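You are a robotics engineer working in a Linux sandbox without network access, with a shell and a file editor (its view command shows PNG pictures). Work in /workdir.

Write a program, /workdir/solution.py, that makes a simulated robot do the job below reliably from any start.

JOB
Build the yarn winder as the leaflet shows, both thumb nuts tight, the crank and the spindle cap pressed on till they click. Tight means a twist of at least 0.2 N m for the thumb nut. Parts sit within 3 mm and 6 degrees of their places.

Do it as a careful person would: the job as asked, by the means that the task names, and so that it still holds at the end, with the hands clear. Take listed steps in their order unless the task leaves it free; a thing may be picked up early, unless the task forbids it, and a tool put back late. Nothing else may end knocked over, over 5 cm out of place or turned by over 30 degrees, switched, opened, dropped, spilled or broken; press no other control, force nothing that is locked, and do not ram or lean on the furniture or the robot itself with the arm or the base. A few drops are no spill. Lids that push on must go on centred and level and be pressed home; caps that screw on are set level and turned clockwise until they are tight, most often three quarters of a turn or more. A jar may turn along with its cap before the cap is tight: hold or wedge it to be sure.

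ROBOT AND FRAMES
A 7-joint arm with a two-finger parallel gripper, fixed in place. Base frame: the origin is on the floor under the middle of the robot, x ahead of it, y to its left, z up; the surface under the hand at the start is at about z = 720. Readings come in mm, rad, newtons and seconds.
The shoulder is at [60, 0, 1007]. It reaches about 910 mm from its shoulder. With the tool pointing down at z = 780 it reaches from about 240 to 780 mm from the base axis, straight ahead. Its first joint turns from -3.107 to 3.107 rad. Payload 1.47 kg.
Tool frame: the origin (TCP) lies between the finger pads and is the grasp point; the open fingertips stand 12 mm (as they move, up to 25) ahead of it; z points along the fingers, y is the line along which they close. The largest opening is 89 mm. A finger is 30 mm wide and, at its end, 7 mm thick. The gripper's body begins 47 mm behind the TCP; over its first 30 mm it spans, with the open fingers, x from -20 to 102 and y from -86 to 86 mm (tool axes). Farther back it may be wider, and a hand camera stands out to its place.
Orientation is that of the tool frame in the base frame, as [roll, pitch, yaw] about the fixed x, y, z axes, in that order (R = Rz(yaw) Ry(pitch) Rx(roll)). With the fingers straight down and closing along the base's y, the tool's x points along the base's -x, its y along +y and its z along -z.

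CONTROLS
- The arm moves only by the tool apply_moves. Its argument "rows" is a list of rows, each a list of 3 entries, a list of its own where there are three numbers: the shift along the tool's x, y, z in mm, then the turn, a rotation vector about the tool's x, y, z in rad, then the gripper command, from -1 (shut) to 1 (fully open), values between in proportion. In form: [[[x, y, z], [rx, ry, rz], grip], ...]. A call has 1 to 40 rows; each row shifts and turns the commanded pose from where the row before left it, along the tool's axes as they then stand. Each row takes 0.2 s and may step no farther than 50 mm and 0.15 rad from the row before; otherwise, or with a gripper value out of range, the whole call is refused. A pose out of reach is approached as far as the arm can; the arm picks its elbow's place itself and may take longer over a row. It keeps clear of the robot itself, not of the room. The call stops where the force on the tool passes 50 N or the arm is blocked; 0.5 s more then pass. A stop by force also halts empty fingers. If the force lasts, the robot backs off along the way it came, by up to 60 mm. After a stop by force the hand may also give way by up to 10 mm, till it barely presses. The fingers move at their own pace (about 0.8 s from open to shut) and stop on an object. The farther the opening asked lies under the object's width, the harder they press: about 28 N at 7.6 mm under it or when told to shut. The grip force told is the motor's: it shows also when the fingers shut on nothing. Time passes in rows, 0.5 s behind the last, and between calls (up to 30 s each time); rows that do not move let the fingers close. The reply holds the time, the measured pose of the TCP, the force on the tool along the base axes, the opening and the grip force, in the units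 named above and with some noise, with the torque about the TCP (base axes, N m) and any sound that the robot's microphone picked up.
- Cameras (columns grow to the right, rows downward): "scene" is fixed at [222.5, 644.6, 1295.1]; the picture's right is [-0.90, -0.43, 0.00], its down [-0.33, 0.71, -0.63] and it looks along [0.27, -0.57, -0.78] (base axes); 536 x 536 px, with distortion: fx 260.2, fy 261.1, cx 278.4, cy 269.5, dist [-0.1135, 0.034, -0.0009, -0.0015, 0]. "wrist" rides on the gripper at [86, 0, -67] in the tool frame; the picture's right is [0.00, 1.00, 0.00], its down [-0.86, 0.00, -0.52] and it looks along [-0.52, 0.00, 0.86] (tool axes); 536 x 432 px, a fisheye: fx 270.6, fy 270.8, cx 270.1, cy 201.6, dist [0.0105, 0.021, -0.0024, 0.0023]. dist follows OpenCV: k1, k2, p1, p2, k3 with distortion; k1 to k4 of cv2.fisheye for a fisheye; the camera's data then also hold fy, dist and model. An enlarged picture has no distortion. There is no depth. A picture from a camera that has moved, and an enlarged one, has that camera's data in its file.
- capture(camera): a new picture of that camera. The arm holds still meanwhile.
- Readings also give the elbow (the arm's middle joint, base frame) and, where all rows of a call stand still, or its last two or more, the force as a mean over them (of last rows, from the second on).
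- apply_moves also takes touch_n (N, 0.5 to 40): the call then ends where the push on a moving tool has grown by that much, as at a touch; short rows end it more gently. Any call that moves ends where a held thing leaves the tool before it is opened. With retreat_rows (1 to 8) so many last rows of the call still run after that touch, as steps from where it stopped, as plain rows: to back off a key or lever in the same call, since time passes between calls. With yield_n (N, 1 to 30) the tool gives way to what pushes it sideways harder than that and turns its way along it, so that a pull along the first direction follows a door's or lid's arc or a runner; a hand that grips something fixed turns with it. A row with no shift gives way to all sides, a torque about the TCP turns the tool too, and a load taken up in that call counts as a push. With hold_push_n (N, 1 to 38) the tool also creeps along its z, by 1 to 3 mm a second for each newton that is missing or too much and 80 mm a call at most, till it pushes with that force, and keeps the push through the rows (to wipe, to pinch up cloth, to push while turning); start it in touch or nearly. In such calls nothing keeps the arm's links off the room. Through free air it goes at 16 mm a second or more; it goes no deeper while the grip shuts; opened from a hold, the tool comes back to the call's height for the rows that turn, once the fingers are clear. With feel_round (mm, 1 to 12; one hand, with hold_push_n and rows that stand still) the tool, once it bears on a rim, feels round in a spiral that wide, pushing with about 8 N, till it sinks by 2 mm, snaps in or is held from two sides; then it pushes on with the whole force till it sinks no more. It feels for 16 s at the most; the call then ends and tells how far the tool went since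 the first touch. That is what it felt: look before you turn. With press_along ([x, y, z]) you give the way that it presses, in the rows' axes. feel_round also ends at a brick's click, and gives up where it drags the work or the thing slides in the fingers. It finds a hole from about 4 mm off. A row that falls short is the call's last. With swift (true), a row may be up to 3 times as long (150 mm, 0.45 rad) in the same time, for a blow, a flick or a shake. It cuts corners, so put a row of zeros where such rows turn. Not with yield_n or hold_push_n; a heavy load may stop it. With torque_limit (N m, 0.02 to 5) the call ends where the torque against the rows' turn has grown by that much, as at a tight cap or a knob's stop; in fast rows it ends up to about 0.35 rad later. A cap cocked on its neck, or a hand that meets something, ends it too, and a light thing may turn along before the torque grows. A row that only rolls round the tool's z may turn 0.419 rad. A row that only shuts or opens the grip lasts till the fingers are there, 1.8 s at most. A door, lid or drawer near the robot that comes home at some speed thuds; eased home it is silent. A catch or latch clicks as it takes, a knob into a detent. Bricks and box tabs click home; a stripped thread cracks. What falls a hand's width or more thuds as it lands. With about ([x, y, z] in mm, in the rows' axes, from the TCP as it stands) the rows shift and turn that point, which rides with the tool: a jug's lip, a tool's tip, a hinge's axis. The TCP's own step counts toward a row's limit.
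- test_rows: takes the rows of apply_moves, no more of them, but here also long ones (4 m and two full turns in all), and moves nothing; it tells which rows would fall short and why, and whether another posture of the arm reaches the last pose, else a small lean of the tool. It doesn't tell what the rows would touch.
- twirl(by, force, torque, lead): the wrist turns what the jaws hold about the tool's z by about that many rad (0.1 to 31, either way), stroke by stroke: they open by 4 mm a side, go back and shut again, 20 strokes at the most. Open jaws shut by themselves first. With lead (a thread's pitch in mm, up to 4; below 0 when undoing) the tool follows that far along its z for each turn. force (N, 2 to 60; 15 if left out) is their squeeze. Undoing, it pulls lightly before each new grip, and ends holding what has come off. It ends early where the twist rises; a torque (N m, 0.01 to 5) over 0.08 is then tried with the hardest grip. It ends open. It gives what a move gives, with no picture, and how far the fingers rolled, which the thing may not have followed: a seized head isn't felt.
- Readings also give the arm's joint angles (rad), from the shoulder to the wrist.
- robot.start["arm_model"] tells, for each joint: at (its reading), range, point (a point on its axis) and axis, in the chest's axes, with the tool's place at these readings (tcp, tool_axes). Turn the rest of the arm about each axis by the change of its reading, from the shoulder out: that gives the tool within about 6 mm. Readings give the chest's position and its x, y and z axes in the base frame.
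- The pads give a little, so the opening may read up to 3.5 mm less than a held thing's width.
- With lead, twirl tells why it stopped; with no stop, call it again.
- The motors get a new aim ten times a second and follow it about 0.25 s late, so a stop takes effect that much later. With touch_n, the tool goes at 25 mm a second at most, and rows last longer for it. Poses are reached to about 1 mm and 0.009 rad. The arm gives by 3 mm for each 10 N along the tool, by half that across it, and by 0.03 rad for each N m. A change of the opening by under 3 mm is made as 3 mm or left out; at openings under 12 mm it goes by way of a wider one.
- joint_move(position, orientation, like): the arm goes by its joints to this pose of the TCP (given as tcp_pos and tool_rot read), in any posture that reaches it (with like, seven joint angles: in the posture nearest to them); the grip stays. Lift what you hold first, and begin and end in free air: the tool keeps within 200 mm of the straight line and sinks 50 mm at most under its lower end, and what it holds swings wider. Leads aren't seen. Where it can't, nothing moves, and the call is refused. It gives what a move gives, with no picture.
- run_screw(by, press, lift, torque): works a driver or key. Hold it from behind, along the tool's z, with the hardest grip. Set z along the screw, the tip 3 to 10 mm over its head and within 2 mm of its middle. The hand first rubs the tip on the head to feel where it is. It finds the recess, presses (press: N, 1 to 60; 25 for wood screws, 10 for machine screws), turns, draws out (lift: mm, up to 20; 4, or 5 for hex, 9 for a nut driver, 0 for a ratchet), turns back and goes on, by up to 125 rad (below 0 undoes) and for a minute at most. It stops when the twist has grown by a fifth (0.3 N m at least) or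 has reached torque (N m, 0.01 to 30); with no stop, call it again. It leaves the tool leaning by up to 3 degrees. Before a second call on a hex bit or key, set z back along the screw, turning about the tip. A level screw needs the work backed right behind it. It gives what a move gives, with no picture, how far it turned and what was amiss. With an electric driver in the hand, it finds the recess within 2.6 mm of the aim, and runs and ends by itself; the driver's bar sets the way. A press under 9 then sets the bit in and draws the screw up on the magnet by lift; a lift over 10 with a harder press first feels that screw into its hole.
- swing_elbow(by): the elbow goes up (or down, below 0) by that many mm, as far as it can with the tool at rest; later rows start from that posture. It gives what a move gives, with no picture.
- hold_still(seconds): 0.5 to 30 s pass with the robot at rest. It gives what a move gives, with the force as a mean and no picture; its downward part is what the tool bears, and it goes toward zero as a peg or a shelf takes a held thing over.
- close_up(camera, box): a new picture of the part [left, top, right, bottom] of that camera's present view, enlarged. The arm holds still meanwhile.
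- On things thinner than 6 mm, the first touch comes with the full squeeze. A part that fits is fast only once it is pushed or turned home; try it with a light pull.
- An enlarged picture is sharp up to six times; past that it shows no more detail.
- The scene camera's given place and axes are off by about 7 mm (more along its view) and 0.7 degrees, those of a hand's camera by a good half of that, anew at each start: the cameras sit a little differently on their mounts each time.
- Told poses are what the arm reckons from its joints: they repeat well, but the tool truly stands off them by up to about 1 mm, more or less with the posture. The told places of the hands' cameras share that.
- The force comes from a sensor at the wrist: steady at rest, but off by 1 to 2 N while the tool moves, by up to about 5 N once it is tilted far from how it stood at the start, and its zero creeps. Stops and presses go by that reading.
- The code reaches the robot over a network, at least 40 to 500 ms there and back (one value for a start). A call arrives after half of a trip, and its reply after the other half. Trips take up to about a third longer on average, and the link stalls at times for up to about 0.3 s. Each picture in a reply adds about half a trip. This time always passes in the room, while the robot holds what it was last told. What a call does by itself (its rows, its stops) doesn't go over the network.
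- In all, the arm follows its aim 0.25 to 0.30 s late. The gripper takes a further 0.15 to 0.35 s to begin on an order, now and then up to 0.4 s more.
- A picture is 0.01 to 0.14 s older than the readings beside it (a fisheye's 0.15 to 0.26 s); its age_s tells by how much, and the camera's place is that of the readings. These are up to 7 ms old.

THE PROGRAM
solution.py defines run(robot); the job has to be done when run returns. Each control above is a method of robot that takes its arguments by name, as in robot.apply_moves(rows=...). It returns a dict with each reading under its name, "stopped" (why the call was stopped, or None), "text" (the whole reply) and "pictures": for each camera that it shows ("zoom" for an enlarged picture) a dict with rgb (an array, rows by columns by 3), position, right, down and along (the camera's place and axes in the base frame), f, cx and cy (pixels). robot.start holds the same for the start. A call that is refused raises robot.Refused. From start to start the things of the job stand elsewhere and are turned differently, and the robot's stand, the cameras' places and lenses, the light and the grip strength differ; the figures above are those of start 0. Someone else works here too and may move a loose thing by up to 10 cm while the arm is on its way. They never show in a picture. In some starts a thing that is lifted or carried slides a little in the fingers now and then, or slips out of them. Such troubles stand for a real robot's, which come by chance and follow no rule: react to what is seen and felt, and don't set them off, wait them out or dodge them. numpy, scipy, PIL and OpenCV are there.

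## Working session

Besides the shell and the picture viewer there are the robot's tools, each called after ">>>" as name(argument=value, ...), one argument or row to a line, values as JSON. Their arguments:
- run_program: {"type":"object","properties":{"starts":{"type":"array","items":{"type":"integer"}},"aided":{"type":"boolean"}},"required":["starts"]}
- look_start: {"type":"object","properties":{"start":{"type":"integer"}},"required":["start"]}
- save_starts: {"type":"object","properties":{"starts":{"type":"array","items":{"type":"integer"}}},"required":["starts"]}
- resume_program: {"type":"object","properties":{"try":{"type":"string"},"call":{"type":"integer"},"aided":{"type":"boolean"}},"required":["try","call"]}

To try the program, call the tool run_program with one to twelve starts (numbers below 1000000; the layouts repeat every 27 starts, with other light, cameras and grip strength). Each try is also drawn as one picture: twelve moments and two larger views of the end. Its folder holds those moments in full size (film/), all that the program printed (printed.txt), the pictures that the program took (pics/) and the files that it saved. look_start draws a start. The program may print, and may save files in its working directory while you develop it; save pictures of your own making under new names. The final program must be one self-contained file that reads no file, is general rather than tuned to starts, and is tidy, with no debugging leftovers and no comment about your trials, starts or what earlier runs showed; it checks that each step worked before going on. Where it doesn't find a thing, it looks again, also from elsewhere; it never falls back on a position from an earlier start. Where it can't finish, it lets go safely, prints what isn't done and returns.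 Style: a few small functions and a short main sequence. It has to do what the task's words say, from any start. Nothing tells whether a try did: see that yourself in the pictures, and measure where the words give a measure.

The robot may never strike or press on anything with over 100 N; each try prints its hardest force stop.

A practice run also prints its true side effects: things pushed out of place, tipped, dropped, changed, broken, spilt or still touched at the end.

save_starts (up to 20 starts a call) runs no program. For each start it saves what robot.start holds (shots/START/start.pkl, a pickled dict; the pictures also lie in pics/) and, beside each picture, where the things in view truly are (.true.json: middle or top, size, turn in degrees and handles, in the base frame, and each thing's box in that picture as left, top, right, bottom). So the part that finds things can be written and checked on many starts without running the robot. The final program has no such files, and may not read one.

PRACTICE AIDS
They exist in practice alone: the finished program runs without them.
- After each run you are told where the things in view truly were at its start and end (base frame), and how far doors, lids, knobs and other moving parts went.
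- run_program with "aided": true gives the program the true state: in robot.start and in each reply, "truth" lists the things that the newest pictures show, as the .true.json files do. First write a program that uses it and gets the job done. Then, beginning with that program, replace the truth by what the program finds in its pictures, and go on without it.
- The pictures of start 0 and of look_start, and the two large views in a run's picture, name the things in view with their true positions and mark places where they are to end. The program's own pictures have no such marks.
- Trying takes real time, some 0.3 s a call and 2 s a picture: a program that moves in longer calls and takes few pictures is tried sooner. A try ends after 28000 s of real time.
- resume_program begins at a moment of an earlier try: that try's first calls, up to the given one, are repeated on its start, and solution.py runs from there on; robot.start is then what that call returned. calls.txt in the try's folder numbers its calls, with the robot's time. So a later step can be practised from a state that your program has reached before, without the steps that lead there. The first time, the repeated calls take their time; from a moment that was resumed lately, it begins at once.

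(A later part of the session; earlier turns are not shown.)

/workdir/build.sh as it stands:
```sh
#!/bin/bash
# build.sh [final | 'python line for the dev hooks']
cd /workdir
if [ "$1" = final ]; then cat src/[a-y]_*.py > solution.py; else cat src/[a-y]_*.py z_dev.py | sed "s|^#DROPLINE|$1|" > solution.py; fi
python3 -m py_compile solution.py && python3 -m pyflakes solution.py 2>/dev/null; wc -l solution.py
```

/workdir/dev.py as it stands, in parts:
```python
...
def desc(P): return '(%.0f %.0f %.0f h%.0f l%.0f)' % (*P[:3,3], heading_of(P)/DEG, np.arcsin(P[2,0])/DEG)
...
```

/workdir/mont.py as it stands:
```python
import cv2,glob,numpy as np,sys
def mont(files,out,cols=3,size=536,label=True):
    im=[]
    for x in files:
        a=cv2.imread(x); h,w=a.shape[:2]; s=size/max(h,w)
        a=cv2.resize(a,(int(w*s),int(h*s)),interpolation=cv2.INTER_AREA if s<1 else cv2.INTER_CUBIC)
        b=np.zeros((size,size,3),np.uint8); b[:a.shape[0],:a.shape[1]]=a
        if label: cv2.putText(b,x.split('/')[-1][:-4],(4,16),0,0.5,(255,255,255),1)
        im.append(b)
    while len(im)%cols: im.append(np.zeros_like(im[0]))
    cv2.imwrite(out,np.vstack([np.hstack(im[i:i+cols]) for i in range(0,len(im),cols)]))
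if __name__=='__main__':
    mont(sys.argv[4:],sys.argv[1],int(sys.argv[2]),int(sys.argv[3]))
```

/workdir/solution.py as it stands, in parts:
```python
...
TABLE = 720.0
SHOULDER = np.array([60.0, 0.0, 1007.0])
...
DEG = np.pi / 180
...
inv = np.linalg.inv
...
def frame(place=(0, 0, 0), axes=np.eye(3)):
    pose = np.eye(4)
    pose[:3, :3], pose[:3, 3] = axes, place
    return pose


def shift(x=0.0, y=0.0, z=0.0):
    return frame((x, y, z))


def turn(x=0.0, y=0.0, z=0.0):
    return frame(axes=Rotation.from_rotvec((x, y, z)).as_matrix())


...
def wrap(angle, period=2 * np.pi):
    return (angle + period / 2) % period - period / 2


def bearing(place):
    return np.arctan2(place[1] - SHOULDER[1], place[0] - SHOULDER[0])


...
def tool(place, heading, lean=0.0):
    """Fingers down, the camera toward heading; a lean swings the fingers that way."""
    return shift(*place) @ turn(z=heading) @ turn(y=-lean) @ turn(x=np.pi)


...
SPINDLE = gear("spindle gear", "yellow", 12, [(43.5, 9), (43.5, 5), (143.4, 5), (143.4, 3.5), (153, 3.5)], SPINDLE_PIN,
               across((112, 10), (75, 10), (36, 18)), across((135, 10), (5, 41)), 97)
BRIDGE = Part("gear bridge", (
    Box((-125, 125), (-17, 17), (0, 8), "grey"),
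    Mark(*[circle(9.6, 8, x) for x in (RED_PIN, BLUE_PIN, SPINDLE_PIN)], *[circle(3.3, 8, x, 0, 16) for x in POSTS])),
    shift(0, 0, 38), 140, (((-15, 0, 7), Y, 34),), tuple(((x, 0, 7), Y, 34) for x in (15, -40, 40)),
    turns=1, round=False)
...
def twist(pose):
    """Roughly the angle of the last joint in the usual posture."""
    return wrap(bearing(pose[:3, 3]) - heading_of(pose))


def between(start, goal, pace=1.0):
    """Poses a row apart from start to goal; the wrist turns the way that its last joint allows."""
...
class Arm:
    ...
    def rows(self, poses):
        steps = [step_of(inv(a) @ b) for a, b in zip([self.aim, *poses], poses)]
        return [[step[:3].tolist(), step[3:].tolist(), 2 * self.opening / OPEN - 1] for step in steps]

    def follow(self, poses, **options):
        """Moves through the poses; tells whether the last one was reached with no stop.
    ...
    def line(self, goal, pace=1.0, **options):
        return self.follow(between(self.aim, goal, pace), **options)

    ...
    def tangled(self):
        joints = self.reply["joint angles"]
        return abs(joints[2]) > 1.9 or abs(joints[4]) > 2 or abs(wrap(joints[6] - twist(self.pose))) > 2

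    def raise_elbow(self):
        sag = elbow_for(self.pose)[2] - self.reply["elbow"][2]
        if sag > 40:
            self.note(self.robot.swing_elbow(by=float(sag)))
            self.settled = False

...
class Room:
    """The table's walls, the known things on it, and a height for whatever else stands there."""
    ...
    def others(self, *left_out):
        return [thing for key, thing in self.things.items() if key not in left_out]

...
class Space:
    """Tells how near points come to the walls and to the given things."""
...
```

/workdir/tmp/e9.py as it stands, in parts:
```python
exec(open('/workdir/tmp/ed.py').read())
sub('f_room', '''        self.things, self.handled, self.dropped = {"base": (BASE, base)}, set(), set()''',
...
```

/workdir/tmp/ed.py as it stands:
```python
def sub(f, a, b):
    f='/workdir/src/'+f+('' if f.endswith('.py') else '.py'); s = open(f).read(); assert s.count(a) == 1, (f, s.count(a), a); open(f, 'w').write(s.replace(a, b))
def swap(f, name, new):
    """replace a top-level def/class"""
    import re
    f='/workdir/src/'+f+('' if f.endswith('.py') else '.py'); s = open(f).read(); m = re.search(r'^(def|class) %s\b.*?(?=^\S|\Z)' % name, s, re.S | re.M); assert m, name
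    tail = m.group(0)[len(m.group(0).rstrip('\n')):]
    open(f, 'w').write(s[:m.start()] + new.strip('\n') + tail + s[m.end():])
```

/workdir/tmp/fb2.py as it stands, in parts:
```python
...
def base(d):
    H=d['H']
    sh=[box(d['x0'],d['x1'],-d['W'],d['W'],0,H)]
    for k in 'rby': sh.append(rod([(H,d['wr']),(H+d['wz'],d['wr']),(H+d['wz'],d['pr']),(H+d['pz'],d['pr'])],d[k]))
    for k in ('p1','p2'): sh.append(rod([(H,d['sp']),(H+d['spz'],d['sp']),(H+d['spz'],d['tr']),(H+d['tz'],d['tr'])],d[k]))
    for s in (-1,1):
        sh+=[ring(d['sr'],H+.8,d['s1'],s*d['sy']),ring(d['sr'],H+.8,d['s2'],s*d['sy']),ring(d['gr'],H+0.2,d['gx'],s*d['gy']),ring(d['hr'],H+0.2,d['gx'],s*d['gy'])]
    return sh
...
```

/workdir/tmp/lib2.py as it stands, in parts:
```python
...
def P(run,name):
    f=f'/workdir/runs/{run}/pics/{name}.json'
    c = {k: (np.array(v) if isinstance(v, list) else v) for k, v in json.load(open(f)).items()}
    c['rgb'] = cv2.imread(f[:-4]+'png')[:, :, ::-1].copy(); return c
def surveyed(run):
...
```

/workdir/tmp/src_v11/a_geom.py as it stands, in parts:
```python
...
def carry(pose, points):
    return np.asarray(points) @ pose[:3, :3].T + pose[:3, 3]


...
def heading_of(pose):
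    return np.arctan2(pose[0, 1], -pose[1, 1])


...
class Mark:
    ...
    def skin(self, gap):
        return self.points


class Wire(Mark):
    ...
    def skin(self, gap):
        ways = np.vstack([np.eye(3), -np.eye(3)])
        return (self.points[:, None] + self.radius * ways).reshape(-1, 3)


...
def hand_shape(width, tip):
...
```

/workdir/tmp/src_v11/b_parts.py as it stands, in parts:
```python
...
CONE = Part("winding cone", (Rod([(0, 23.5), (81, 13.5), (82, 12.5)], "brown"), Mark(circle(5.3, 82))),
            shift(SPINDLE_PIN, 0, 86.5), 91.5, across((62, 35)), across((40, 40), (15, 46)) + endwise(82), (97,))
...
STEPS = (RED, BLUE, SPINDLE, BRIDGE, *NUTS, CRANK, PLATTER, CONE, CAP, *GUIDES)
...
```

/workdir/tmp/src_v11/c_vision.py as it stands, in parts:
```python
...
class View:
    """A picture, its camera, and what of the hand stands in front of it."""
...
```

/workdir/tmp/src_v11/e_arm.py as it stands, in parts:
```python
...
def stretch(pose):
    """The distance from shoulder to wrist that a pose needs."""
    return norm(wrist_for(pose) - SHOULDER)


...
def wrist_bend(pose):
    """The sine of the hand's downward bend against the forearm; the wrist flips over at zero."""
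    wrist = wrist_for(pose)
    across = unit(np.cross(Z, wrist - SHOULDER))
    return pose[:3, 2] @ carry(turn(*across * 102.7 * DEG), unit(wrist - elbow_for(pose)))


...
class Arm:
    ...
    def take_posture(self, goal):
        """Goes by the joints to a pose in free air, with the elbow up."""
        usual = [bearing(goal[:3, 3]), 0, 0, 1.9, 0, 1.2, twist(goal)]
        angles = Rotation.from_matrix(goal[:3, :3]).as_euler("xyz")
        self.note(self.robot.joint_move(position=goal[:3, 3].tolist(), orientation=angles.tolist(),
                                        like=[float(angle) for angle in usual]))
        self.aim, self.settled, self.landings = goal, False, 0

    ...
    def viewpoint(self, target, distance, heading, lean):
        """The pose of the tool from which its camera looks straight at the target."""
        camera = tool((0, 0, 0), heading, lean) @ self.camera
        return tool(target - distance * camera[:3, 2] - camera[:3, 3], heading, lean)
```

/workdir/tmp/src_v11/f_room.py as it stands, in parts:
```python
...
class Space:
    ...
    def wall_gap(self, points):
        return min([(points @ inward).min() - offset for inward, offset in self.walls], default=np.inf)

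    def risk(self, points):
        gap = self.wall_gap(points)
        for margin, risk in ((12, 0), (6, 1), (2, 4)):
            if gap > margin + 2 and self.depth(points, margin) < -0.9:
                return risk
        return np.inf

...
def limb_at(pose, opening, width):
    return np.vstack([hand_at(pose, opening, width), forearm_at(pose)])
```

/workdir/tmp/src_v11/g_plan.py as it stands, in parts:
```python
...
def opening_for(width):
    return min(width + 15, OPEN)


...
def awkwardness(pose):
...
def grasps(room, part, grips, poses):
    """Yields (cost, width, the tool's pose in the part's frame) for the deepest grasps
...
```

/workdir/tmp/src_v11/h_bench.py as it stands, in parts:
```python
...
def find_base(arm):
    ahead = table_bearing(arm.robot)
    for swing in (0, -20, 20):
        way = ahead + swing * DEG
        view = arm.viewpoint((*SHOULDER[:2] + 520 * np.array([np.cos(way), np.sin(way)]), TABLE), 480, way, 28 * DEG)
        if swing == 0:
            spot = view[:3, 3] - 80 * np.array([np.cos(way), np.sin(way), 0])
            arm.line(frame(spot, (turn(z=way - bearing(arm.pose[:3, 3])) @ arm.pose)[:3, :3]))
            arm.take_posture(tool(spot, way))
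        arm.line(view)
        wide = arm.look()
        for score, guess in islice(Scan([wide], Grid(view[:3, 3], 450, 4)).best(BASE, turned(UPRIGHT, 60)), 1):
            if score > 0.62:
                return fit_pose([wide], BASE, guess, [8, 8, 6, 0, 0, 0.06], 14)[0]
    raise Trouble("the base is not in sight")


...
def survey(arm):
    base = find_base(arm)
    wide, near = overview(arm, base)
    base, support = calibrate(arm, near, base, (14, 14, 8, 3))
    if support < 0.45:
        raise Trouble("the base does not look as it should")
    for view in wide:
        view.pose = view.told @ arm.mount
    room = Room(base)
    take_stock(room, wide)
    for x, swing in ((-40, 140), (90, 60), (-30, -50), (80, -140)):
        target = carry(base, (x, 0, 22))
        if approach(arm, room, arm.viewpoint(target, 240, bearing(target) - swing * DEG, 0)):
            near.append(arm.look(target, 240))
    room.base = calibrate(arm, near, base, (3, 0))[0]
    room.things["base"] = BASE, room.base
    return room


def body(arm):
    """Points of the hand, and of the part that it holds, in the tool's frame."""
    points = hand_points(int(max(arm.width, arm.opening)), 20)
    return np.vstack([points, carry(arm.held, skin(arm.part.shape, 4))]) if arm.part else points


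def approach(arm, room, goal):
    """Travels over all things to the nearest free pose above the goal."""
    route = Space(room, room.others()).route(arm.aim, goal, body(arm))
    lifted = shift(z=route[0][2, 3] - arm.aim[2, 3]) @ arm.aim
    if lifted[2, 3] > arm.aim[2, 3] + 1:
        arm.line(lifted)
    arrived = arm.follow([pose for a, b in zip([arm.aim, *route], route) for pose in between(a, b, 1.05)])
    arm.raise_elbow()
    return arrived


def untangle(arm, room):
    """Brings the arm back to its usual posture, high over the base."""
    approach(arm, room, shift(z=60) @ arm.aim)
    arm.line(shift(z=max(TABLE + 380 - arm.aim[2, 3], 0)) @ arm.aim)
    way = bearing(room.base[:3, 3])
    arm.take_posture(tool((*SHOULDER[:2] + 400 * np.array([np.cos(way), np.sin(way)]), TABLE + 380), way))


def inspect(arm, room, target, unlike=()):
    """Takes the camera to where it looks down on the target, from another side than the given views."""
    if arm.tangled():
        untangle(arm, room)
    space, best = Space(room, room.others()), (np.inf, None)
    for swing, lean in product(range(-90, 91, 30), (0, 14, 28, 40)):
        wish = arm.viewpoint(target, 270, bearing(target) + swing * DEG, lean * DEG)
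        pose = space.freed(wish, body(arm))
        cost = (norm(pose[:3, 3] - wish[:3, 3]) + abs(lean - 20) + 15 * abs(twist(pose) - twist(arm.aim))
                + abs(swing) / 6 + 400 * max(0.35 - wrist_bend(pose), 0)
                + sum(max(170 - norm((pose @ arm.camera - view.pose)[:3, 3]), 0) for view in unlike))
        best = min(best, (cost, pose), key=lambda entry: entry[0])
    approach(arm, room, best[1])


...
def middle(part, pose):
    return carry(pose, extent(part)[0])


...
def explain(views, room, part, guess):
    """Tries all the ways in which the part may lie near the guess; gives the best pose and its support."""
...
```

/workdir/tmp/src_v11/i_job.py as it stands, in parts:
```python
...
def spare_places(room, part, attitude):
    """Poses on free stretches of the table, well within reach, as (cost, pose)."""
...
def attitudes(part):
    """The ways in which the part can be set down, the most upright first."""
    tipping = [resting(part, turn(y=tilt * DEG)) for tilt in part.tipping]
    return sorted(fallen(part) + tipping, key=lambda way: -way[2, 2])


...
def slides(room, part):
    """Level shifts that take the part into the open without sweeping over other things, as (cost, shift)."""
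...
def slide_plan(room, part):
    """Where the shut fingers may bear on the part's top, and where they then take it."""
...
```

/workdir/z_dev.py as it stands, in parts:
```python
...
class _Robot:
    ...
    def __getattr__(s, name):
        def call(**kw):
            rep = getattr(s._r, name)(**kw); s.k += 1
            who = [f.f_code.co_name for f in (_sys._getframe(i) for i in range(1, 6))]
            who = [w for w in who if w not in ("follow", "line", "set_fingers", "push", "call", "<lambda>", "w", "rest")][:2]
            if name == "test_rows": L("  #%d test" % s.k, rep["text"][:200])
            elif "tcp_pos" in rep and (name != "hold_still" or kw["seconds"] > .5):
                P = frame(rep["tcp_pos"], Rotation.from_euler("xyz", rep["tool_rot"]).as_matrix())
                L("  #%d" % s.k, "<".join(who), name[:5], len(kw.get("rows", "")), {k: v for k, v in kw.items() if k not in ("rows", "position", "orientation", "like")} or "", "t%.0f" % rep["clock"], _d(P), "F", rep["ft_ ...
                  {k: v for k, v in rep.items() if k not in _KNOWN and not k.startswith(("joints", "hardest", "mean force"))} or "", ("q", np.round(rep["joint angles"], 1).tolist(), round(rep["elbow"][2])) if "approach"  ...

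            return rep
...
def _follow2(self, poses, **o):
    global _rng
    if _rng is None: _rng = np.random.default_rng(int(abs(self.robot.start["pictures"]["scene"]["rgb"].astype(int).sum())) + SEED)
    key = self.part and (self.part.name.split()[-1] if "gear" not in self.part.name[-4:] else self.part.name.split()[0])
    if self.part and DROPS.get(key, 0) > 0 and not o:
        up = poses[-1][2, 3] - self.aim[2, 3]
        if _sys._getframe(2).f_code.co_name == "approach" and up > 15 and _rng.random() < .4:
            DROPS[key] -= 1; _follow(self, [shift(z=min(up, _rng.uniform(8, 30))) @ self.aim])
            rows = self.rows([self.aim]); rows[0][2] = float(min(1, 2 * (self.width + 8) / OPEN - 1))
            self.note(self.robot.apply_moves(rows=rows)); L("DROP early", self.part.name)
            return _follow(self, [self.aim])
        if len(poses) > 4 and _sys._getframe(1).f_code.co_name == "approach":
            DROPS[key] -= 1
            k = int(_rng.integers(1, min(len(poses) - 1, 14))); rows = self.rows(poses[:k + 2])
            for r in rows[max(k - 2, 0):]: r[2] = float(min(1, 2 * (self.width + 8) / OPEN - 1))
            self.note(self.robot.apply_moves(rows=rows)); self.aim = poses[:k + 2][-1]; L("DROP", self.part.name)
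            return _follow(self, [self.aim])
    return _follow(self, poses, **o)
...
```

```bash
cd /workdir; cat tmp/ed.py; cat tmp/lib2.py; python3 - <<'E'
exec(open('/workdir/tmp/ed.py').read())
swap('h_bench','approach','''def travel(arm, room, goal):
    """Goes over all things to the nearest free pose above the goal; tells whether it got there."""
    route = Space(room, room.others()).route(arm.aim, goal, body(arm))
    lifted = shift(z=route[0][2, 3] - arm.aim[2, 3]) @ arm.aim
    if lifted[2, 3] > arm.aim[2, 3] + 1:
        arm.line(lifted)
    arrived = arm.follow([pose for a, b in zip([arm.aim, *route], route) for pose in between(a, b, 1.05)])
    arm.raise_elbow()
    return arrived
''')
sub('h_bench','''    approach(arm, room, shift(z=60) @ arm.aim)
    arm.line(shift(z=max(TABLE + 380''','''    travel(arm, room, shift(z=60) @ arm.aim)
    arm.line(shift(z=max(TABLE + 380''')
sub('h_bench','''def inspect(arm''','''def approach(arm, room, goal):
    """Travels to over the goal, if need be anew from the usual posture."""
    arrived = travel(arm, room, goal)
    if not arrived and arm.tangled():
        untangle(arm, room)
        arrived = travel(arm, room, goal)
    return arrived


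def inspect(arm''')
sub('e_arm','''        joints = self.reply["joint angles"]
        return abs(joints[2]) > 1.9 or abs(joints[4]) > 2 or abs(wrap(joints[6] - twist(self.pose))) > 2
''','''        """Whether the shoulder or the wrist has gone over into its mirrored posture."""
        joints = self.reply["joint angles"]
        shoulder = abs(wrap(joints[0] - bearing(self.pose[:3, 3]))) > 1.4 or abs(joints[2]) > 1.9
        return shoulder or abs(joints[4]) > 2 or abs(wrap(joints[6] - twist(self.pose))) > 2
''')
E
sed -i 's/if "approach" in who else/if "travel" in who else/; s/_sys._getframe(2).f_code.co_name == "approach" and up/_sys._getframe(2).f_code.co_name == "travel" and up/; s/_sys._getframe(1).f_code.co_name == "approach":/_sys._getframe(1).f_code.co_name == "travel":/' z_dev.py
grep -n "def travel" -A45 src/h_bench.py | head -60
./build.sh final; cat >> solution.py <<'E'


def run(robot):
    class R:
        Refused = robot.Refused
        def __getattr__(s, n):
            def call(**kw):
                r = getattr(robot, n)(**kw)
                print(n, r.get("tcp_pos"), r.get("joint angles"), r.get("elbow"), r.get("ft_force"), r.get("grip_width"), [l for l in r["text"].split("\n") if "reach" in l])
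                return r
            return call
    r = R(); r.start = robot.capture(camera="wrist")
    arm = Arm(r); arm.opening = 0
    room = Room(shift(512, 427, 720) @ turn(z=-45 * DEG)); room.clutter = np.zeros(room.grid.places.shape[:2], np.float32)
    room.things[SPINDLE] = SPINDLE.shape, room.base @ SPINDLE.seat
    arm.part, arm.part_width, arm.held = BRIDGE, 34, inv(arm.pose) @ shift(503, 409, 917) @ turn(z=-46 * DEG)
    print("tangled", arm.tangled())
    print(approach(arm, room, tool((496.5, 442.8, 935), 135 * DEG)), arm.tangled())
E
```

```text
def sub(f, a, b):
    f='/workdir/src/'+f+('' if f.endswith('.py') else '.py'); s = open(f).read(); assert s.count(a) == 1, (f, s.count(a), a); open(f, 'w').write(s.replace(a, b))
def swap(f, name, new):
    """replace a top-level def/class"""
    import re
    f='/workdir/src/'+f+('' if f.endswith('.py') else '.py'); s = open(f).read(); m = re.search(r'^(def|class) %s\b.*?(?=^\S|\Z)' % name, s, re.S | re.M); assert m, name
    tail = m.group(0)[len(m.group(0).rstrip('\n')):]
    open(f, 'w').write(s[:m.start()] + new.strip('\n') + tail + s[m.end():])
exec(open('/workdir/tmp/lib.py').read())
cam=frame((86,0,-67), np.c_[(0,1,0),(-.857,0,-.515),(-.515,0,.857)])
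def P(run,name):
    f=f'/workdir/runs/{run}/pics/{name}.json'
    c = {k: (np.array(v) if isinstance(v, list) else v) for k, v in json.load(open(f)).items()}
    c['rgb'] = cv2.imread(f[:-4]+'png')[:, :, ::-1].copy(); return c
def surveyed(run):
    class A: mount=np.eye(4)
    V=lambda name, wide=None: View(P(run,name), np.eye(4), (), wide)
    w=V('006_wrist'); w.cover=[(hand_shape(89,12), w.told@inv(cam))]
    for score, guess in islice(Scan([w], Grid((w.told@inv(cam))[:3, 3], 450, 4)).best(BASE, turned(UPRIGHT, 60)), 1):
        base=fit_pose([w], BASE, guess, [8, 8, 6, 0, 0, 0.06], 14)[0]
    wide=[V(n+'_wrist') for n in ('010','015','020')]; near=[V(n+'_zoom',x) for n,x in zip(('011','016','021'),wide)]
    for a,b in zip(wide,near): a.cover=b.cover=[(hand_shape(89,12), a.told@inv(cam))]
    arm=A(); base,sup=calibrate(arm,near,base,(14,14,8,3))
    for v in wide: v.pose=v.told@arm.mount
    room=Room(base); take_stock(room,wide)
    print({getattr(k,'name',k):v[1][:2,3].round().tolist() for k,v in room.things.items()})
    return room, arm.mount, wide
128:def travel(arm, room, goal):
129-    """Goes over all things to the nearest free pose above the goal; tells whether it got there."""
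130-    route = Space(room, room.others()).route(arm.aim, goal, body(arm))
131-    lifted = shift(z=route[0][2, 3] - arm.aim[2, 3]) @ arm.aim
132-    if lifted[2, 3] > arm.aim[2, 3] + 1:
133-        arm.line(lifted)
134-    arrived = arm.follow([pose for a, b in zip([arm.aim, *route], route) for pose in between(a, b, 1.05)])
135-    arm.raise_elbow()
136-    return arrived
137-
138-
139-def untangle(arm, room):
140-    """Brings the arm back to its usual posture, high over the base."""
141-    travel(arm, room, shift(z=60) @ arm.aim)
142-    arm.line(shift(z=max(TABLE + 380 - arm.aim[2, 3], 0)) @ arm.aim)
143-    way = bearing(room.base[:3, 3])
144-    arm.take_posture(tool((*SHOULDER[:2] + 400 * np.array([np.cos(way), np.sin(way)]), TABLE + 380), way))
145-
146-
147-def approach(arm, room, goal):
148-    """Travels to over the goal, if need be anew from the usual posture."""
149-    arrived = travel(arm, room, goal)
150-    if not arrived and arm.tangled():
151-        untangle(arm, room)
152-        arrived = travel(arm, room, goal)
153-    return arrived
154-
155-
156-def inspect(arm, room, target, unlike=()):
157-    """Takes the camera to where it looks down on the target, from another side than the given views."""
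158-    if arm.tangled():
159-        untangle(arm, room)
160-    space, best = Space(room, room.others()), (np.inf, None)
161-    for swing, lean in product(range(-90, 91, 30), (0, 14, 28, 40)):
162-        wish = arm.viewpoint(target, 270, bearing(target) + swing * DEG, lean * DEG)
163-        pose = space.freed(wish, body(arm))
164-        cost = (norm(pose[:3, 3] - wish[:3, 3]) + abs(lean - 20) + 15 * abs(twist(pose) - twist(arm.aim))
165-                + abs(swing) / 6 + 400 * max(0.35 - wrist_bend(pose), 0)
166-                + sum(max(170 - norm((pose @ arm.camera - view.pose)[:3, 3]), 0) for view in unlike))
167-        best = min(best, (cost, pose), key=lambda entry: entry[0])
168-    approach(arm, room, best[1])
169-
170-
171-@lru_cache(maxsize=None)
172-def extent(part):
173-    points = skin(part.shape, 4)
1939 solution.py
```

>>> resume_program(
  try="039_start1022",
  call=160,
)

```text
start 1022: the program crashed; ended at 271 s after 1 calls; force stops 0; side effects: winder bridge is still touched; picture: runs/042_start1022/film.png
truly, at the start (base frame, mm): red gear middle [414.0, 660.0, 747.0], turned -166.0 degrees; blue gear middle [234.0, 416.0, 735.0], turned -44.0 degrees; spindle gear middle [704.0, 379.0, 796.0], turned -9.0 degrees; gear bridge middle [401.0, 225.0, 734.0], turned -52.0 degrees; cone platter middle [523.0, 263.0, 729.0], turned -55.0 degrees; winding cone middle [712.0, 142.0, 761.0], turned -131.0 degrees; tall yarn guide middle [617.0, 161.0, 794.0], turned 25.0 degrees; short yarn guide middle [563.0, 136.0, 772.0], turned 25.0 degrees; thumb nut middle [607.0, 484.0, 727.0], turned 138.0 degrees; thumb nut middle [353.0, 443.0, 727.0], turned 69.0 degrees; winder crank middle [430.0, 330.0, 730.0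], turned 18.0 degrees; spindle cap middle [647.0, 248.0, 729.0], turned 145.0 degrees; guide block middle [590.0, 148.0, 732.0], turned -65.0 degrees; bridge rest middle [401.0, 225.0, 725.0], turned -52.0 degrees
truly, at the end (base frame, mm): red gear middle [477.0, 464.0, 772.0], turned 174.0 degrees; blue gear middle [524.0, 416.0, 760.0], turned -68.0 degrees; spindle gear middle [554.0, 386.0, 821.0], turned 15.0 degrees; gear bridge middle [503.0, 409.0, 921.0], turned -46.0 degrees; cone platter middle [523.0, 263.0, 729.0], turned -55.0 degrees; winding cone middle [712.0, 142.0, 761.0], turned -131.0 degrees; tall yarn guide middle [617.0, 161.0, 794.0], turned 25.0 degrees; short yarn guide middle [563.0, 136.0, 772.0], turned 25.0 degrees; thumb nut middle [607.0, 484.0, 727.0], turned 138.0 degrees; thumb nut middle [353.0, 443.0, 727.0], turned 69.0 degrees; winder crank middle [430.0, 330.0, 730.0], turned 18.0 degrees; bridge rest middle [401.0, 225.0, 725.0], turned -52.0 degrees; leaflet middle [761.0, 582.0, 853.0], turned -38.0 degrees; guide block middle [590.0, 148.0, 732.0], turned -65.0 degrees; yellow braiding bobbin middle [273.0, 723.0, 738.0], turned -45.0 degrees; green braiding bobbin middle [167.0, 617.0, 738.0], turned -45.0 degrees
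Traceback (most recent call last):
  File "solution.py", line 1952, in run
    arm = Arm(r); arm.opening = 0
  File "solution.py", line 689, in __init__
    self.note(robot.start)
    ~~~~~~~~~^^^^^^^^^^^^^
  File "solution.py", line 695, in note
    self.reply, self.width = reply, reply["grip_width"]
                                    ~~~~~^^^^^^^^^^^^^^
KeyError: 'grip_width'
```

```bash
cd /workdir; sed -i 's/r.start = robot.capture(camera="wrist")/r.start = {**robot.start, "pictures": robot.capture(camera="wrist")["pictures"]}/' solution.py; cp solution.py tmp/probe_flip.py
```

```text
(no output)
```

>>> resume_program(
  try="039_start1022",
  call=160,
)

```text
start 1022: the program crashed; ended at 276 s after 7 calls; force stops 0; side effects: winder bridge is still touched; picture: runs/043_start1022/film.png
truly, at the start (base frame, mm): red gear middle [414.0, 660.0, 747.0], turned -166.0 degrees; blue gear middle [234.0, 416.0, 735.0], turned -44.0 degrees; spindle gear middle [704.0, 379.0, 796.0], turned -9.0 degrees; gear bridge middle [401.0, 225.0, 734.0], turned -52.0 degrees; cone platter middle [523.0, 263.0, 729.0], turned -55.0 degrees; winding cone middle [712.0, 142.0, 761.0], turned -131.0 degrees; tall yarn guide middle [617.0, 161.0, 794.0], turned 25.0 degrees; short yarn guide middle [563.0, 136.0, 772.0], turned 25.0 degrees; thumb nut middle [607.0, 484.0, 727.0], turned 138.0 degrees; thumb nut middle [353.0, 443.0, 727.0], turned 69.0 degrees; winder crank middle [430.0, 330.0, 730.0], turned 18.0 degrees; spindle cap middle [647.0, 248.0, 729.0], turned 145.0 degrees; guide block middle [590.0, 148.0, 732.0], turned -65.0 degrees; bridge rest middle [401.0, 225.0, 725.0], turned -52.0 degrees
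truly, at the end (base frame, mm): red gear middle [477.0, 464.0, 772.0], turned 174.0 degrees; blue gear middle [524.0, 416.0, 760.0], turned -68.0 degrees; spindle gear middle [554.0, 386.0, 821.0], turned 15.0 degrees; gear bridge middle [505.0, 407.0, 934.0], turned -46.0 degrees; cone platter middle [523.0, 263.0, 729.0], turned -55.0 degrees; winding cone middle [712.0, 142.0, 761.0], turned -131.0 degrees; tall yarn guide middle [617.0, 161.0, 794.0], turned 25.0 degrees; short yarn guide middle [563.0, 136.0, 772.0], turned 25.0 degrees; thumb nut middle [607.0, 484.0, 727.0], turned 138.0 degrees; thumb nut middle [353.0, 443.0, 727.0], turned 69.0 degrees; winder crank middle [430.0, 330.0, 730.0], turned 18.0 degrees; spindle cap middle [647.0, 248.0, 729.0], turned 145.0 degrees; bridge rest middle [401.0, 225.0, 725.0], turned -52.0 degrees; leaflet middle [761.0, 582.0, 853.0], turned -38.0 degrees; guide block middle [590.0, 148.0, 732.0], turned -65.0 degrees; yellow braiding bobbin middle [273.0, 723.0, 738.0], turned -45.0 degrees
: joint 1 at its end (1 is at the shoulder); short by 21.0 mm and 0.017 rad)']
swing_elbow [487.9, 424.1, 942.3] [3.063, -1.08, -1.621, 1.419, -1.08, 1.588, -1.007] [322.9, 32.0, 1142.1] [0.2, 0.0, -1.6] 34.0 ['out of reach, approached as far as the arm can: row 1']
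apply_moves [488.8, 423.4, 949.1] [3.063, -1.073, -1.616, 1.408, -1.075, 1.597, -1.005] [322.0, 32.1, 1145.0] [0.1, -0.3, -1.6] 34.0 ['out of reach, approached as far as the arm can: row 2 (row 2: joint 1 at its end (1 is at the shoulder); short by 23.0 mm and 0.0 rad)']
swing_elbow [488.7, 423.4, 949.1] [3.063, -1.073, -1.614, 1.41, -1.075, 1.597, -1.005] [322.0, 32.1, 1145.0] [0.3, 0.0, -1.8] 34.0 ['out of reach, approached as far as the arm can: row 1']
apply_moves [489.4, 422.8, 954.6] [3.065, -1.066, -1.611, 1.398, -1.068, 1.606, -1.011] [321.0, 33.1, 1146.9] [0.0, 0.1, -1.6] 34.0 ['out of reach, approached as far as the arm can: row 1 (row 1: joint 1 at its end (1 is at the shoulder); short by 32.0 mm and 0.0 rad)']
Traceback (most recent call last):
  File "solution.py", line 1957, in run
    print(approach(arm, room, tool((496.5, 442.8, 935), 135 * DEG)), arm.tangled())
          ~~~~~~~~^^^^^^^^^^^^^^^^^^^^^^^^^^^^^^^^^^^^^^^^^^^^^^^^^
  File "solution.py", line 1202, in approach
    untangle(arm, room)
    ~~~~~~~~^^^^^^^^^^^
  File "solution.py", line 1195, in untangle
    arm.take_posture(tool((*SHOULDER[:2] + 400 * np.array([np.cos(way), np.sin(way)]), TABLE + 380), way))
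    ~~~~~~~~~~~~~~~~^^^^^^^^^^^^^^^^^^^^^^^^^^^^^^^^^^^^^^^^^^^^^^^^^^^^^^^^^^^^^^^^^^^^^^^^^^^^^^^^^^^^^^
  File "solution.py", line 750, in take_posture
    self.note(self.robot.joint_move(position=goal[:3, 3].tolist(), orientation=angles.tolist(),
              ~~~~~~~~~~~~~~~~~~~~~^^^^^^^^^^^^^^^^^^^^^^^^^^^^^^^^^^^^^^^^^^^^^^^^^^^^^^^^^^^^
  File "solution.py", line 1947, in call
    r = getattr(robot, n)(**kw)
Refused: it found no way there; nothing moved
```

```bash
cd /workdir; python3 - <<'E'
s=open('tmp/probe_flip.py').read()
s=s[:s.index('    print("tangled"')]+'''    def test(name, goal):
        print(name, robot.test_rows(rows=arm.rows(between(arm.aim, goal, 4)))["text"][:300])
    b = bearing(arm.pose[:3, 3])
    for reach in (300, 400):
        for z in (940, 1100):
            test("in %d %d" % (reach, z), frame((*SHOULDER[:2] + reach * np.array([np.cos(b), np.sin(b)]), z), arm.aim[:3, :3]))
            test("in+turn %d %d" % (reach, z), tool((*SHOULDER[:2] + reach * np.array([np.cos(b), np.sin(b)]), z), b))
    print(travel(arm, room, tool((*SHOULDER[:2] + 330 * np.array([np.cos(b), np.sin(b)]), 1100), b)), arm.tangled())
    try:
        untangle(arm, room)
        print(approach(arm, room, tool((496.5, 442.8, 935), 135 * DEG)), arm.tangled())
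    except robot.Refused as e: print("refused", e)
'''
s=s.replace('r.get("elbow"), r.get("ft_force"), r.get("grip_width"), [l for l in r["text"].split("\\n") if "reach" in l]','r.get("elbow"), r.get("grip_width"), [l[48:90] for l in r["text"].split("\\n") if "reach" in l]')
open('solution.py','w').write(s)
E
```

```text
(no output)
```

>>> resume_program(
  try="039_start1022",
  call=160,
)

```text
start 1022: the program ran to its end; ended at 285 s after 15 calls; force stops 0; side effects: winder bridge is still touched; picture: runs/044_start1022/film.png
truly, at the start (base frame, mm): red gear middle [414.0, 660.0, 747.0], turned -166.0 degrees; blue gear middle [234.0, 416.0, 735.0], turned -44.0 degrees; spindle gear middle [704.0, 379.0, 796.0], turned -9.0 degrees; gear bridge middle [401.0, 225.0, 734.0], turned -52.0 degrees; cone platter middle [523.0, 263.0, 729.0], turned -55.0 degrees; winding cone middle [712.0, 142.0, 761.0], turned -131.0 degrees; tall yarn guide middle [617.0, 161.0, 794.0], turned 25.0 degrees; short yarn guide middle [563.0, 136.0, 772.0], turned 25.0 degrees; thumb nut middle [607.0, 484.0, 727.0], turned 138.0 degrees; thumb nut middle [353.0, 443.0, 727.0], turned 69.0 degrees; winder crank middle [430.0, 330.0, 730.0], turned 18.0 degrees; spindle cap middle [647.0, 248.0, 729.0], turned 145.0 degrees; guide block middle [590.0, 148.0, 732.0], turned -65.0 degrees; bridge rest middle [401.0, 225.0, 725.0], turned -52.0 degrees
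truly, at the end (base frame, mm): red gear middle [477.0, 464.0, 772.0], turned 174.0 degrees; blue gear middle [524.0, 416.0, 760.0], turned -68.0 degrees; spindle gear middle [554.0, 386.0, 821.0], turned 15.0 degrees; gear bridge middle [512.0, 427.0, 921.0], turned -45.0 degrees; cone platter middle [523.0, 263.0, 729.0], turned -55.0 degrees; winding cone middle [712.0, 142.0, 761.0], turned -131.0 degrees; tall yarn guide middle [617.0, 161.0, 794.0], turned 25.0 degrees; short yarn guide middle [563.0, 136.0, 772.0], turned 25.0 degrees; thumb nut middle [607.0, 484.0, 727.0], turned 138.0 degrees; thumb nut middle [353.0, 443.0, 727.0], turned 69.0 degrees; winder crank middle [430.0, 330.0, 730.0], turned 18.0 degrees; spindle cap middle [647.0, 248.0, 729.0], turned 145.0 degrees; bridge rest middle [401.0, 225.0, 725.0], turned -52.0 degrees; leaflet middle [761.0, 582.0, 853.0], turned -38.0 degrees; guide block middle [590.0, 148.0, 732.0], turned -65.0 degrees; yellow braiding bobbin middle [273.0, 723.0, 738.0], turned -45.0 degrees
in 300 940 every row is in reach
in+turn 300 940 every row is in reach
in 300 1100 every row is in reach
in+turn 300 1100 every row is in reach
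in 400 940 every row is in reach
in+turn 400 940 every row is in reach
in 400 1100 every row is in reach
in+turn 400 1100 every row is in reach
apply_moves [294.4, 232.3, 1099.8] [2.051, -0.867, -0.759, 2.086, -0.562, 1.726, 0.62] [184.0, -159.9, 1226.0] 34.0 []
swing_elbow [294.4, 232.6, 1099.6] [1.196, -0.527, -0.302, 2.124, -0.147, 1.52, 0.161] [36.0, -101.8, 1285.0] 34.0 []
True False
apply_moves [294.5, 232.5, 1159.6] [1.19, -0.475, -0.283, 1.913, -0.126, 1.679, 0.145] [40.9, -88.0, 1291.1] 34.0 []
apply_moves [294.4, 232.4, 1159.5] [1.19, -0.475, -0.283, 1.915, -0.126, 1.679, 0.145] [39.9, -88.1, 1291.3] 34.0 []
joint_move [350.8, 274.5, 1100.1] [0.757, -0.264, 0.0, 1.934, -0.002, 1.468, 0.0] [42.1, -18.0, 1304.2] 34.0 []
apply_moves [496.6, 442.2, 940.9] [0.721, 0.546, 0.096, 1.368, -0.049, 1.229, -1.534] [205.1, 134.0, 1230.1] 34.0 []
True False
```

```bash
cd /workdir; cut -c1-260 runs/044_start1022/printed.txt
```

```text
in 300 940 every row is in reach
in+turn 300 940 every row is in reach
in 300 1100 every row is in reach
in+turn 300 1100 every row is in reach
in 400 940 every row is in reach
in+turn 400 940 every row is in reach
in 400 1100 every row is in reach
in+turn 400 1100 every row is in reach
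apply_moves [294.4, 232.3, 1099.8] [2.051, -0.867, -0.759, 2.086, -0.562, 1.726, 0.62] [184.0, -159.9, 1226.0] 34.0 []
swing_elbow [294.4, 232.6, 1099.6] [1.196, -0.527, -0.302, 2.124, -0.147, 1.52, 0.161] [36.0, -101.8, 1285.0] 34.0 []
True False
apply_moves [294.5, 232.5, 1159.6] [1.19, -0.475, -0.283, 1.913, -0.126, 1.679, 0.145] [40.9, -88.0, 1291.1] 34.0 []
apply_moves [294.4, 232.4, 1159.5] [1.19, -0.475, -0.283, 1.915, -0.126, 1.679, 0.145] [39.9, -88.1, 1291.3] 34.0 []
joint_move [350.8, 274.5, 1100.1] [0.757, -0.264, 0.0, 1.934, -0.002, 1.468, 0.0] [42.1, -18.0, 1304.2] 34.0 []
apply_moves [496.6, 442.2, 940.9] [0.721, 0.546, 0.096, 1.368, -0.049, 1.229, -1.534] [205.1, 134.0, 1230.1] 34.0 []
True False
```

```bash
cd /workdir; python3 - <<'E'
exec(open('/workdir/tmp/ed.py').read())
swap('h_bench','untangle','''def untangle(arm, room):
    """Draws the hand in and up, where the shoulder is free to turn, and takes the usual posture."""
    high = TABLE + 380
    travel(arm, room, tool(ahead_at(bearing(arm.pose[:3, 3]), 330, high), heading_of(arm.pose)))
    arm.line(shift(z=max(high - arm.aim[2, 3], 0)) @ arm.aim)
    way = bearing(room.base[:3, 3])
    with suppress(arm.robot.Refused):
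        arm.take_posture(tool(ahead_at(way, 400, high), way))
''')
swap('h_bench','approach','''def approach(arm, room, goal):
    """Travels to over the goal, and anew from the usual posture if the arm is tangled there."""
    arrived = travel(arm, room, goal)
    if arm.tangled():
        untangle(arm, room)
        arrived = travel(arm, room, goal)
    return arrived
''')
sub('h_bench','''    if arm.tangled():
        untangle(arm, room)
    space, best''','''    space, best''')
sub('h_bench','''arm.viewpoint((*SHOULDER[:2] + 520 * np.array([np.cos(way), np.sin(way)]), TABLE), 480''','''arm.viewpoint(ahead_at(way, 520, TABLE), 480''')
E
grep -n "def bearing" -B3 -A22 src/a_geom.py; cat runs/039_start1017/printed.txt; ls runs/039_start1017/pics/*.png | tail -12; ls runs/039_start1017/film
```

```text
61-    return (angle + period / 2) % period - period / 2
62-
63-
64:def bearing(place):
65-    return np.arctan2(place[1] - SHOULDER[1], place[0] - SHOULDER[0])
66-
67-
68-def yaw(pose):
69-    return np.arctan2(pose[1, 0], pose[0, 0])
70-
71-
72-def tool(place, heading, lean=0.0):
73-    """Fingers down, the camera toward heading; a lean swings the fingers that way."""
74-    return shift(*place) @ turn(z=heading) @ turn(y=-lean) @ turn(x=np.pi)
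75-
76-
77-def heading_of(pose):
78-    return np.arctan2(pose[0, 1], -pose[1, 1])
79-
80-
81-def lean_of(pose):
82-    return np.arctan2(pose[2, 0], -pose[2, 2])
83-
84-
85-# ---------------------------------------------------------------- shapes
86-# edges(eye) gives points and tangents of what a camera sees as lines,
red gear: it has moved
left thumb nut: tight at 0.32 N m
right thumb nut: tight at 0.30 N m
winding cone: it slipped from the fingers
winding cone: there is no way to grasp it
winding cone: there is no way to grasp it
winding cone: there is no way to grasp it
winding cone: there is no way to grasp it
Stopped: the winding cone could not be fitted. Not done: winding cone, spindle cap, tall yarn guide, short yarn guide.
runs/039_start1017/pics/805_zoom.png
runs/039_start1017/pics/808_zoom.png
runs/039_start1017/pics/812_zoom.png
runs/039_start1017/pics/815_zoom.png
runs/039_start1017/pics/822_wrist.png
runs/039_start1017/pics/825_wrist.png
runs/039_start1017/pics/828_wrist.png
runs/039_start1017/pics/831_zoom.png
runs/039_start1017/pics/834_zoom.png
runs/039_start1017/pics/840_zoom.png
runs/039_start1017/pics/845_zoom.png
runs/039_start1017/pics/850_zoom.png
00_0s.png
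01_59s.png
02_93s.png
03_156s.png
04_246s.png
05_385s.png
06_537s.png
07_738s.png
08_911s.png
09_1125s.png
10_1343s.png
11_1661s.png
```

```bash
cd /workdir; python3 - <<'E'
exec(open('/workdir/tmp/ed.py').read())
sub('a_geom','''def yaw(pose):''','''def ahead_at(way, distance, height):
    """The place at this bearing and distance from the shoulder."""
    return np.array([*SHOULDER[:2] + distance * np.array([np.cos(way), np.sin(way)]), height])


def yaw(pose):''')
E
cd runs/039_start1017/pics; python3 /workdir/mont.py /workdir/tmp/a.png 3 500 822_wrist.png 828_wrist.png 831_zoom.png 834_zoom.png 845_zoom.png ../film/11_1661s.png; ls | grep -c png; ls *.png | sed -n 1,12p | tr '\n' ' '
```

```text
121
000_scene.png 000_wrist.png 006_wrist.png 010_wrist.png 011_zoom.png 015_wrist.png 016_zoom.png 020_wrist.png 021_zoom.png 025_zoom.png 028_zoom.png 033_zoom.png 
```

View /workdir/tmp/a.png

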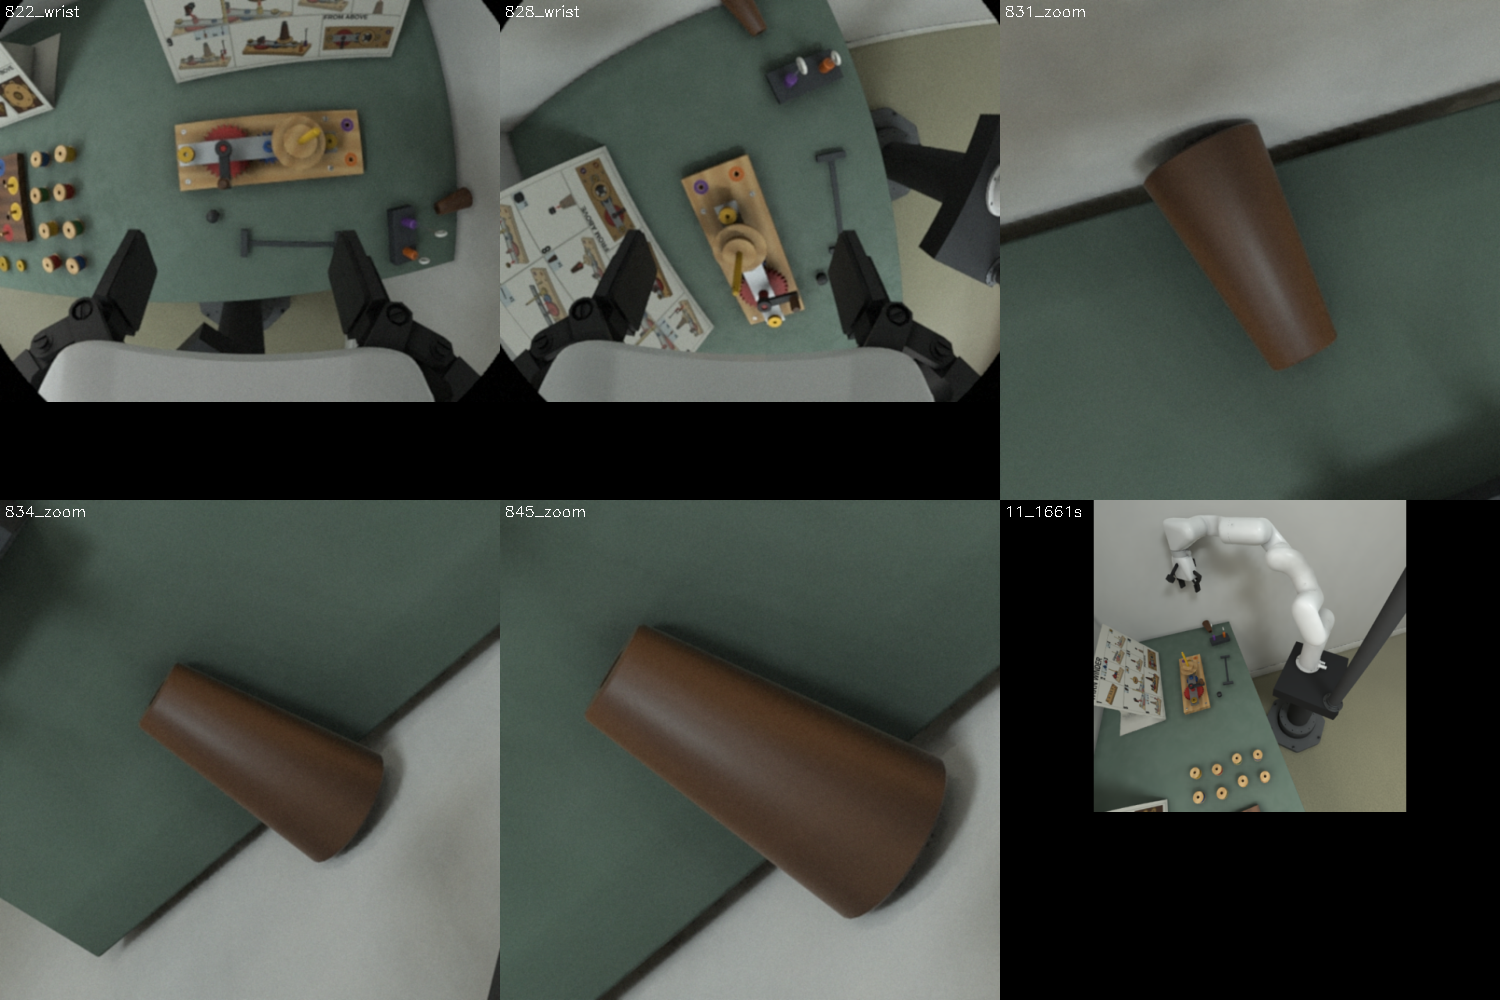

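```bash
cd /workdir; ./build.sh final; sed -n 1,40p tmp/lib.py | cut -c1-220; cat > tmp/t75.py <<'E'
exec(open('/workdir/tmp/lib2.py').read())
import time
run='039_start1017'
room,mount,wide=surveyed(run)
for p in STEPS[:8]: room.things[p]=p.shape, room.base@p.seat
print('walls',room.walls)
w=View(P(run,'828_wrist'),mount)
views=[View(P(run,n),mount,(),w) for n in ('831_zoom','834_zoom')]
for v in views: v.cover=[(hand_shape(89,12), v.told@inv(cam))]
pose,sup=explain(views,room,CONE,shift(697,-17,720))
print(pose.round(2),sup,middle(CONE,pose))
room.things[CONE]=CONE.shape,pose
import pickle; pickle.dump((room.base,{getattr(k,'name',k):v[1] for k,v in room.things.items()},room.walls,room.top,room.clutter,room.bulky,room.hidden),open('tmp/r1017.pk','wb'))
sp=Space(room,room.others(CONE))
print('gap of cone',sp.wall_gap(carry(pose,skin(CONE.shape,3))))
for att in attitudes(CONE):
    places=spare_places(room,CONE,att); print('att',att[2,2],len(places))
    opts=list(grasps(room,CONE,CONE.grips+CONE.spare_grips,(pose,places[0][1]))); print(len(opts))
    for cost,width,g in sorted(opts,key=lambda o:-sp.wall_gap(limb_at(pose@o[2],opening_for(o[1]),o[1])))[:400:25]:
        t=pose@g; print('  %.1f'%cost,width,desc(t) if 'desc' in globals() else t[:3,3], 'awk %.1f'%awkwardness(t),'stretch %.0f bend %.2f'%(stretch(t),wrist_bend(t)),'gap %.0f'%sp.wall_gap(limb_at(t,opening_for(width),width)),'risk',sp.risk(limb_at(t,opening_for(width),width)))
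print(slides(room,CONE)[:3]); print(slide_plan(room,CONE))
E
python3 tmp/t75.py
```

```text
1944 solution.py
exec(open('/workdir/dev.py').read())
import re
def room_of(run):
    V = load_views(run); wide = [v for v in V if v.who == 'overview' and v.fisheye][:3]
    mount = inv(V[-1].told) @ V[-1].pose
    for v in wide: v.pose = v.told @ mount
    l = [x for x in open(glob.glob(f'/workdir/runs/{run}*/log.txt')[0]) if x.startswith('CAL')][-1]
    b = np.array(re.findall(r'-?\d+\.?\d*', l)[:6], float)
    return Room(shift(*b[:3]) @ turn(z=b[5]*DEG)), wide, V
def room_at(run, part):
    room, wide, V = room_of(run); take_stock(room, wide)
    for p in STEPS[:STEPS.index(part)]: room.things[p] = p.shape, room.base @ p.seat
    room.handled = set(STEPS[:STEPS.index(part) + 1])
    return room, V
class FakeArm:
    aim = tool((400, 300, 1000), .6)
    def can_follow(self, poses): return True
{'base': [513.0, 358.0], 'tall yarn guide': [593.0, 64.0], 'block': [573.0, 42.0], 'short yarn guide': [553.0, 19.0], 'red gear': [233.0, 452.0], 'blue gear': [413.0, 592.0], 'cone platter': [655.0, 150.0], 'winding cone': [739.0, 230.0], 'gear bridge': [427.0, 204.0], 'rest': [427.0, 204.0], 'winder crank': [725.0, 58.0], 'left thumb nut': [567.0, 452.0], 'right thumb nut': [531.0, 206.0], 'spindle gear': [599.0, -42.0], 'spindle cap': [377.0, 344.0]}
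walls [(array([ 0.87, -0.49,  0.  ]), np.float64(-316.51547376614076)), (array([ 0., -1.,  0.]), np.float64(-862.5154397721692)), (array([-0.76, -0.65,  0.  ]), np.float64(-1043.0249733358219)), (array([-0.7 ,  0.71,  0.  ]), np.float64(-538.7861492484362))]
[[  0.16  -0.53  -0.83 731.87]
 [ -0.06  -0.85   0.53 -38.14]
 [ -0.99  -0.03  -0.17 743.36]
 [  0.     0.     0.     1.  ]] 0.5064659142342578 [697.71 -16.5  736.58]
gap of cone -9.52412192252416
att 1.0 120
73
  8.7 35 (668 1 751 h148 l-20) awk 4.8 stretch 465 bend 0.25 gap 40 risk inf
  6.7 35 (678 -5 751 h-32 l50) awk inf stretch 423 bend -0.40 gap 23 risk inf
  8.9 40 (692 -14 755 h-32 l60) awk inf stretch 430 bend -0.54 gap 6 risk inf
att -0.12186934340514732 120
824
  12.5 35 (668 1 751 h148 l-20) awk 4.8 stretch 465 bend 0.25 gap 40 risk inf
  10.3 35 (677 -4 749 h-32 l60) awk inf stretch 418 bend -0.55 gap 24 risk inf
  6.7 40 (688 -11 751 h148 l-40) awk inf stretch 443 bend -0.19 gap 12 risk inf
  12.1 40 (693 -14 752 h-32 l69) awk inf stretch 432 bend -0.65 gap 6 risk inf
  7.9 35 (674 -2 752 h148 l0) awk 1.7 stretch 536 bend 0.70 gap 2 risk inf
  12.2 46 (702 -20 751 h148 l-30) awk inf stretch 473 bend 0.07 gap -3 risk inf
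  6.7 46 (706 -22 754 h-32 l69) awk inf stretch 443 bend -0.65 gap -9 risk inf
  7.5 40 (688 -11 752 h148 l0) awk 1.8 stretch 550 bend 0.73 gap -14 risk inf
  5.9 46 (714 -27 756 h-32 l50) awk inf stretch 454 bend -0.36 gap -18 risk inf
  6.6 46 (721 -32 756 h148 l-20) awk 4.0 stretch 516 bend 0.36 gap -21 risk inf
  4.1 40 (698 -17 748 h148 l0) awk 1.8 stretch 561 bend 0.74 gap -26 risk inf
  7.1 46 (715 -28 758 h-32 l40) awk inf stretch 466 bend -0.14 gap -31 risk inf
  5.4 46 (719 -31 752 h-32 l40) awk inf stretch 472 bend -0.14 gap -36 risk inf
  10.0 46 (724 -34 752 h-32 l40) awk inf stretch 476 bend -0.13 gap -41 risk inf
  10.7 40 (698 -18 758 h-32 l20) awk 1.6 stretch 494 bend 0.32 gap -49 risk inf
  6.5 40 (690 -12 752 h148 l10) awk 2.2 stretch 591 bend 0.89 gap -54 risk inf
[(np.float64(44.66121114030176), array([-12.5 ,  21.65,   0.  ])), (np.float64(45.208754136371056), array([-17.68,  17.68,   0.  ])), (np.float64(46.270175707550194), array([-21.65,  12.5 ,   0.  ]))]
(None, None)
```

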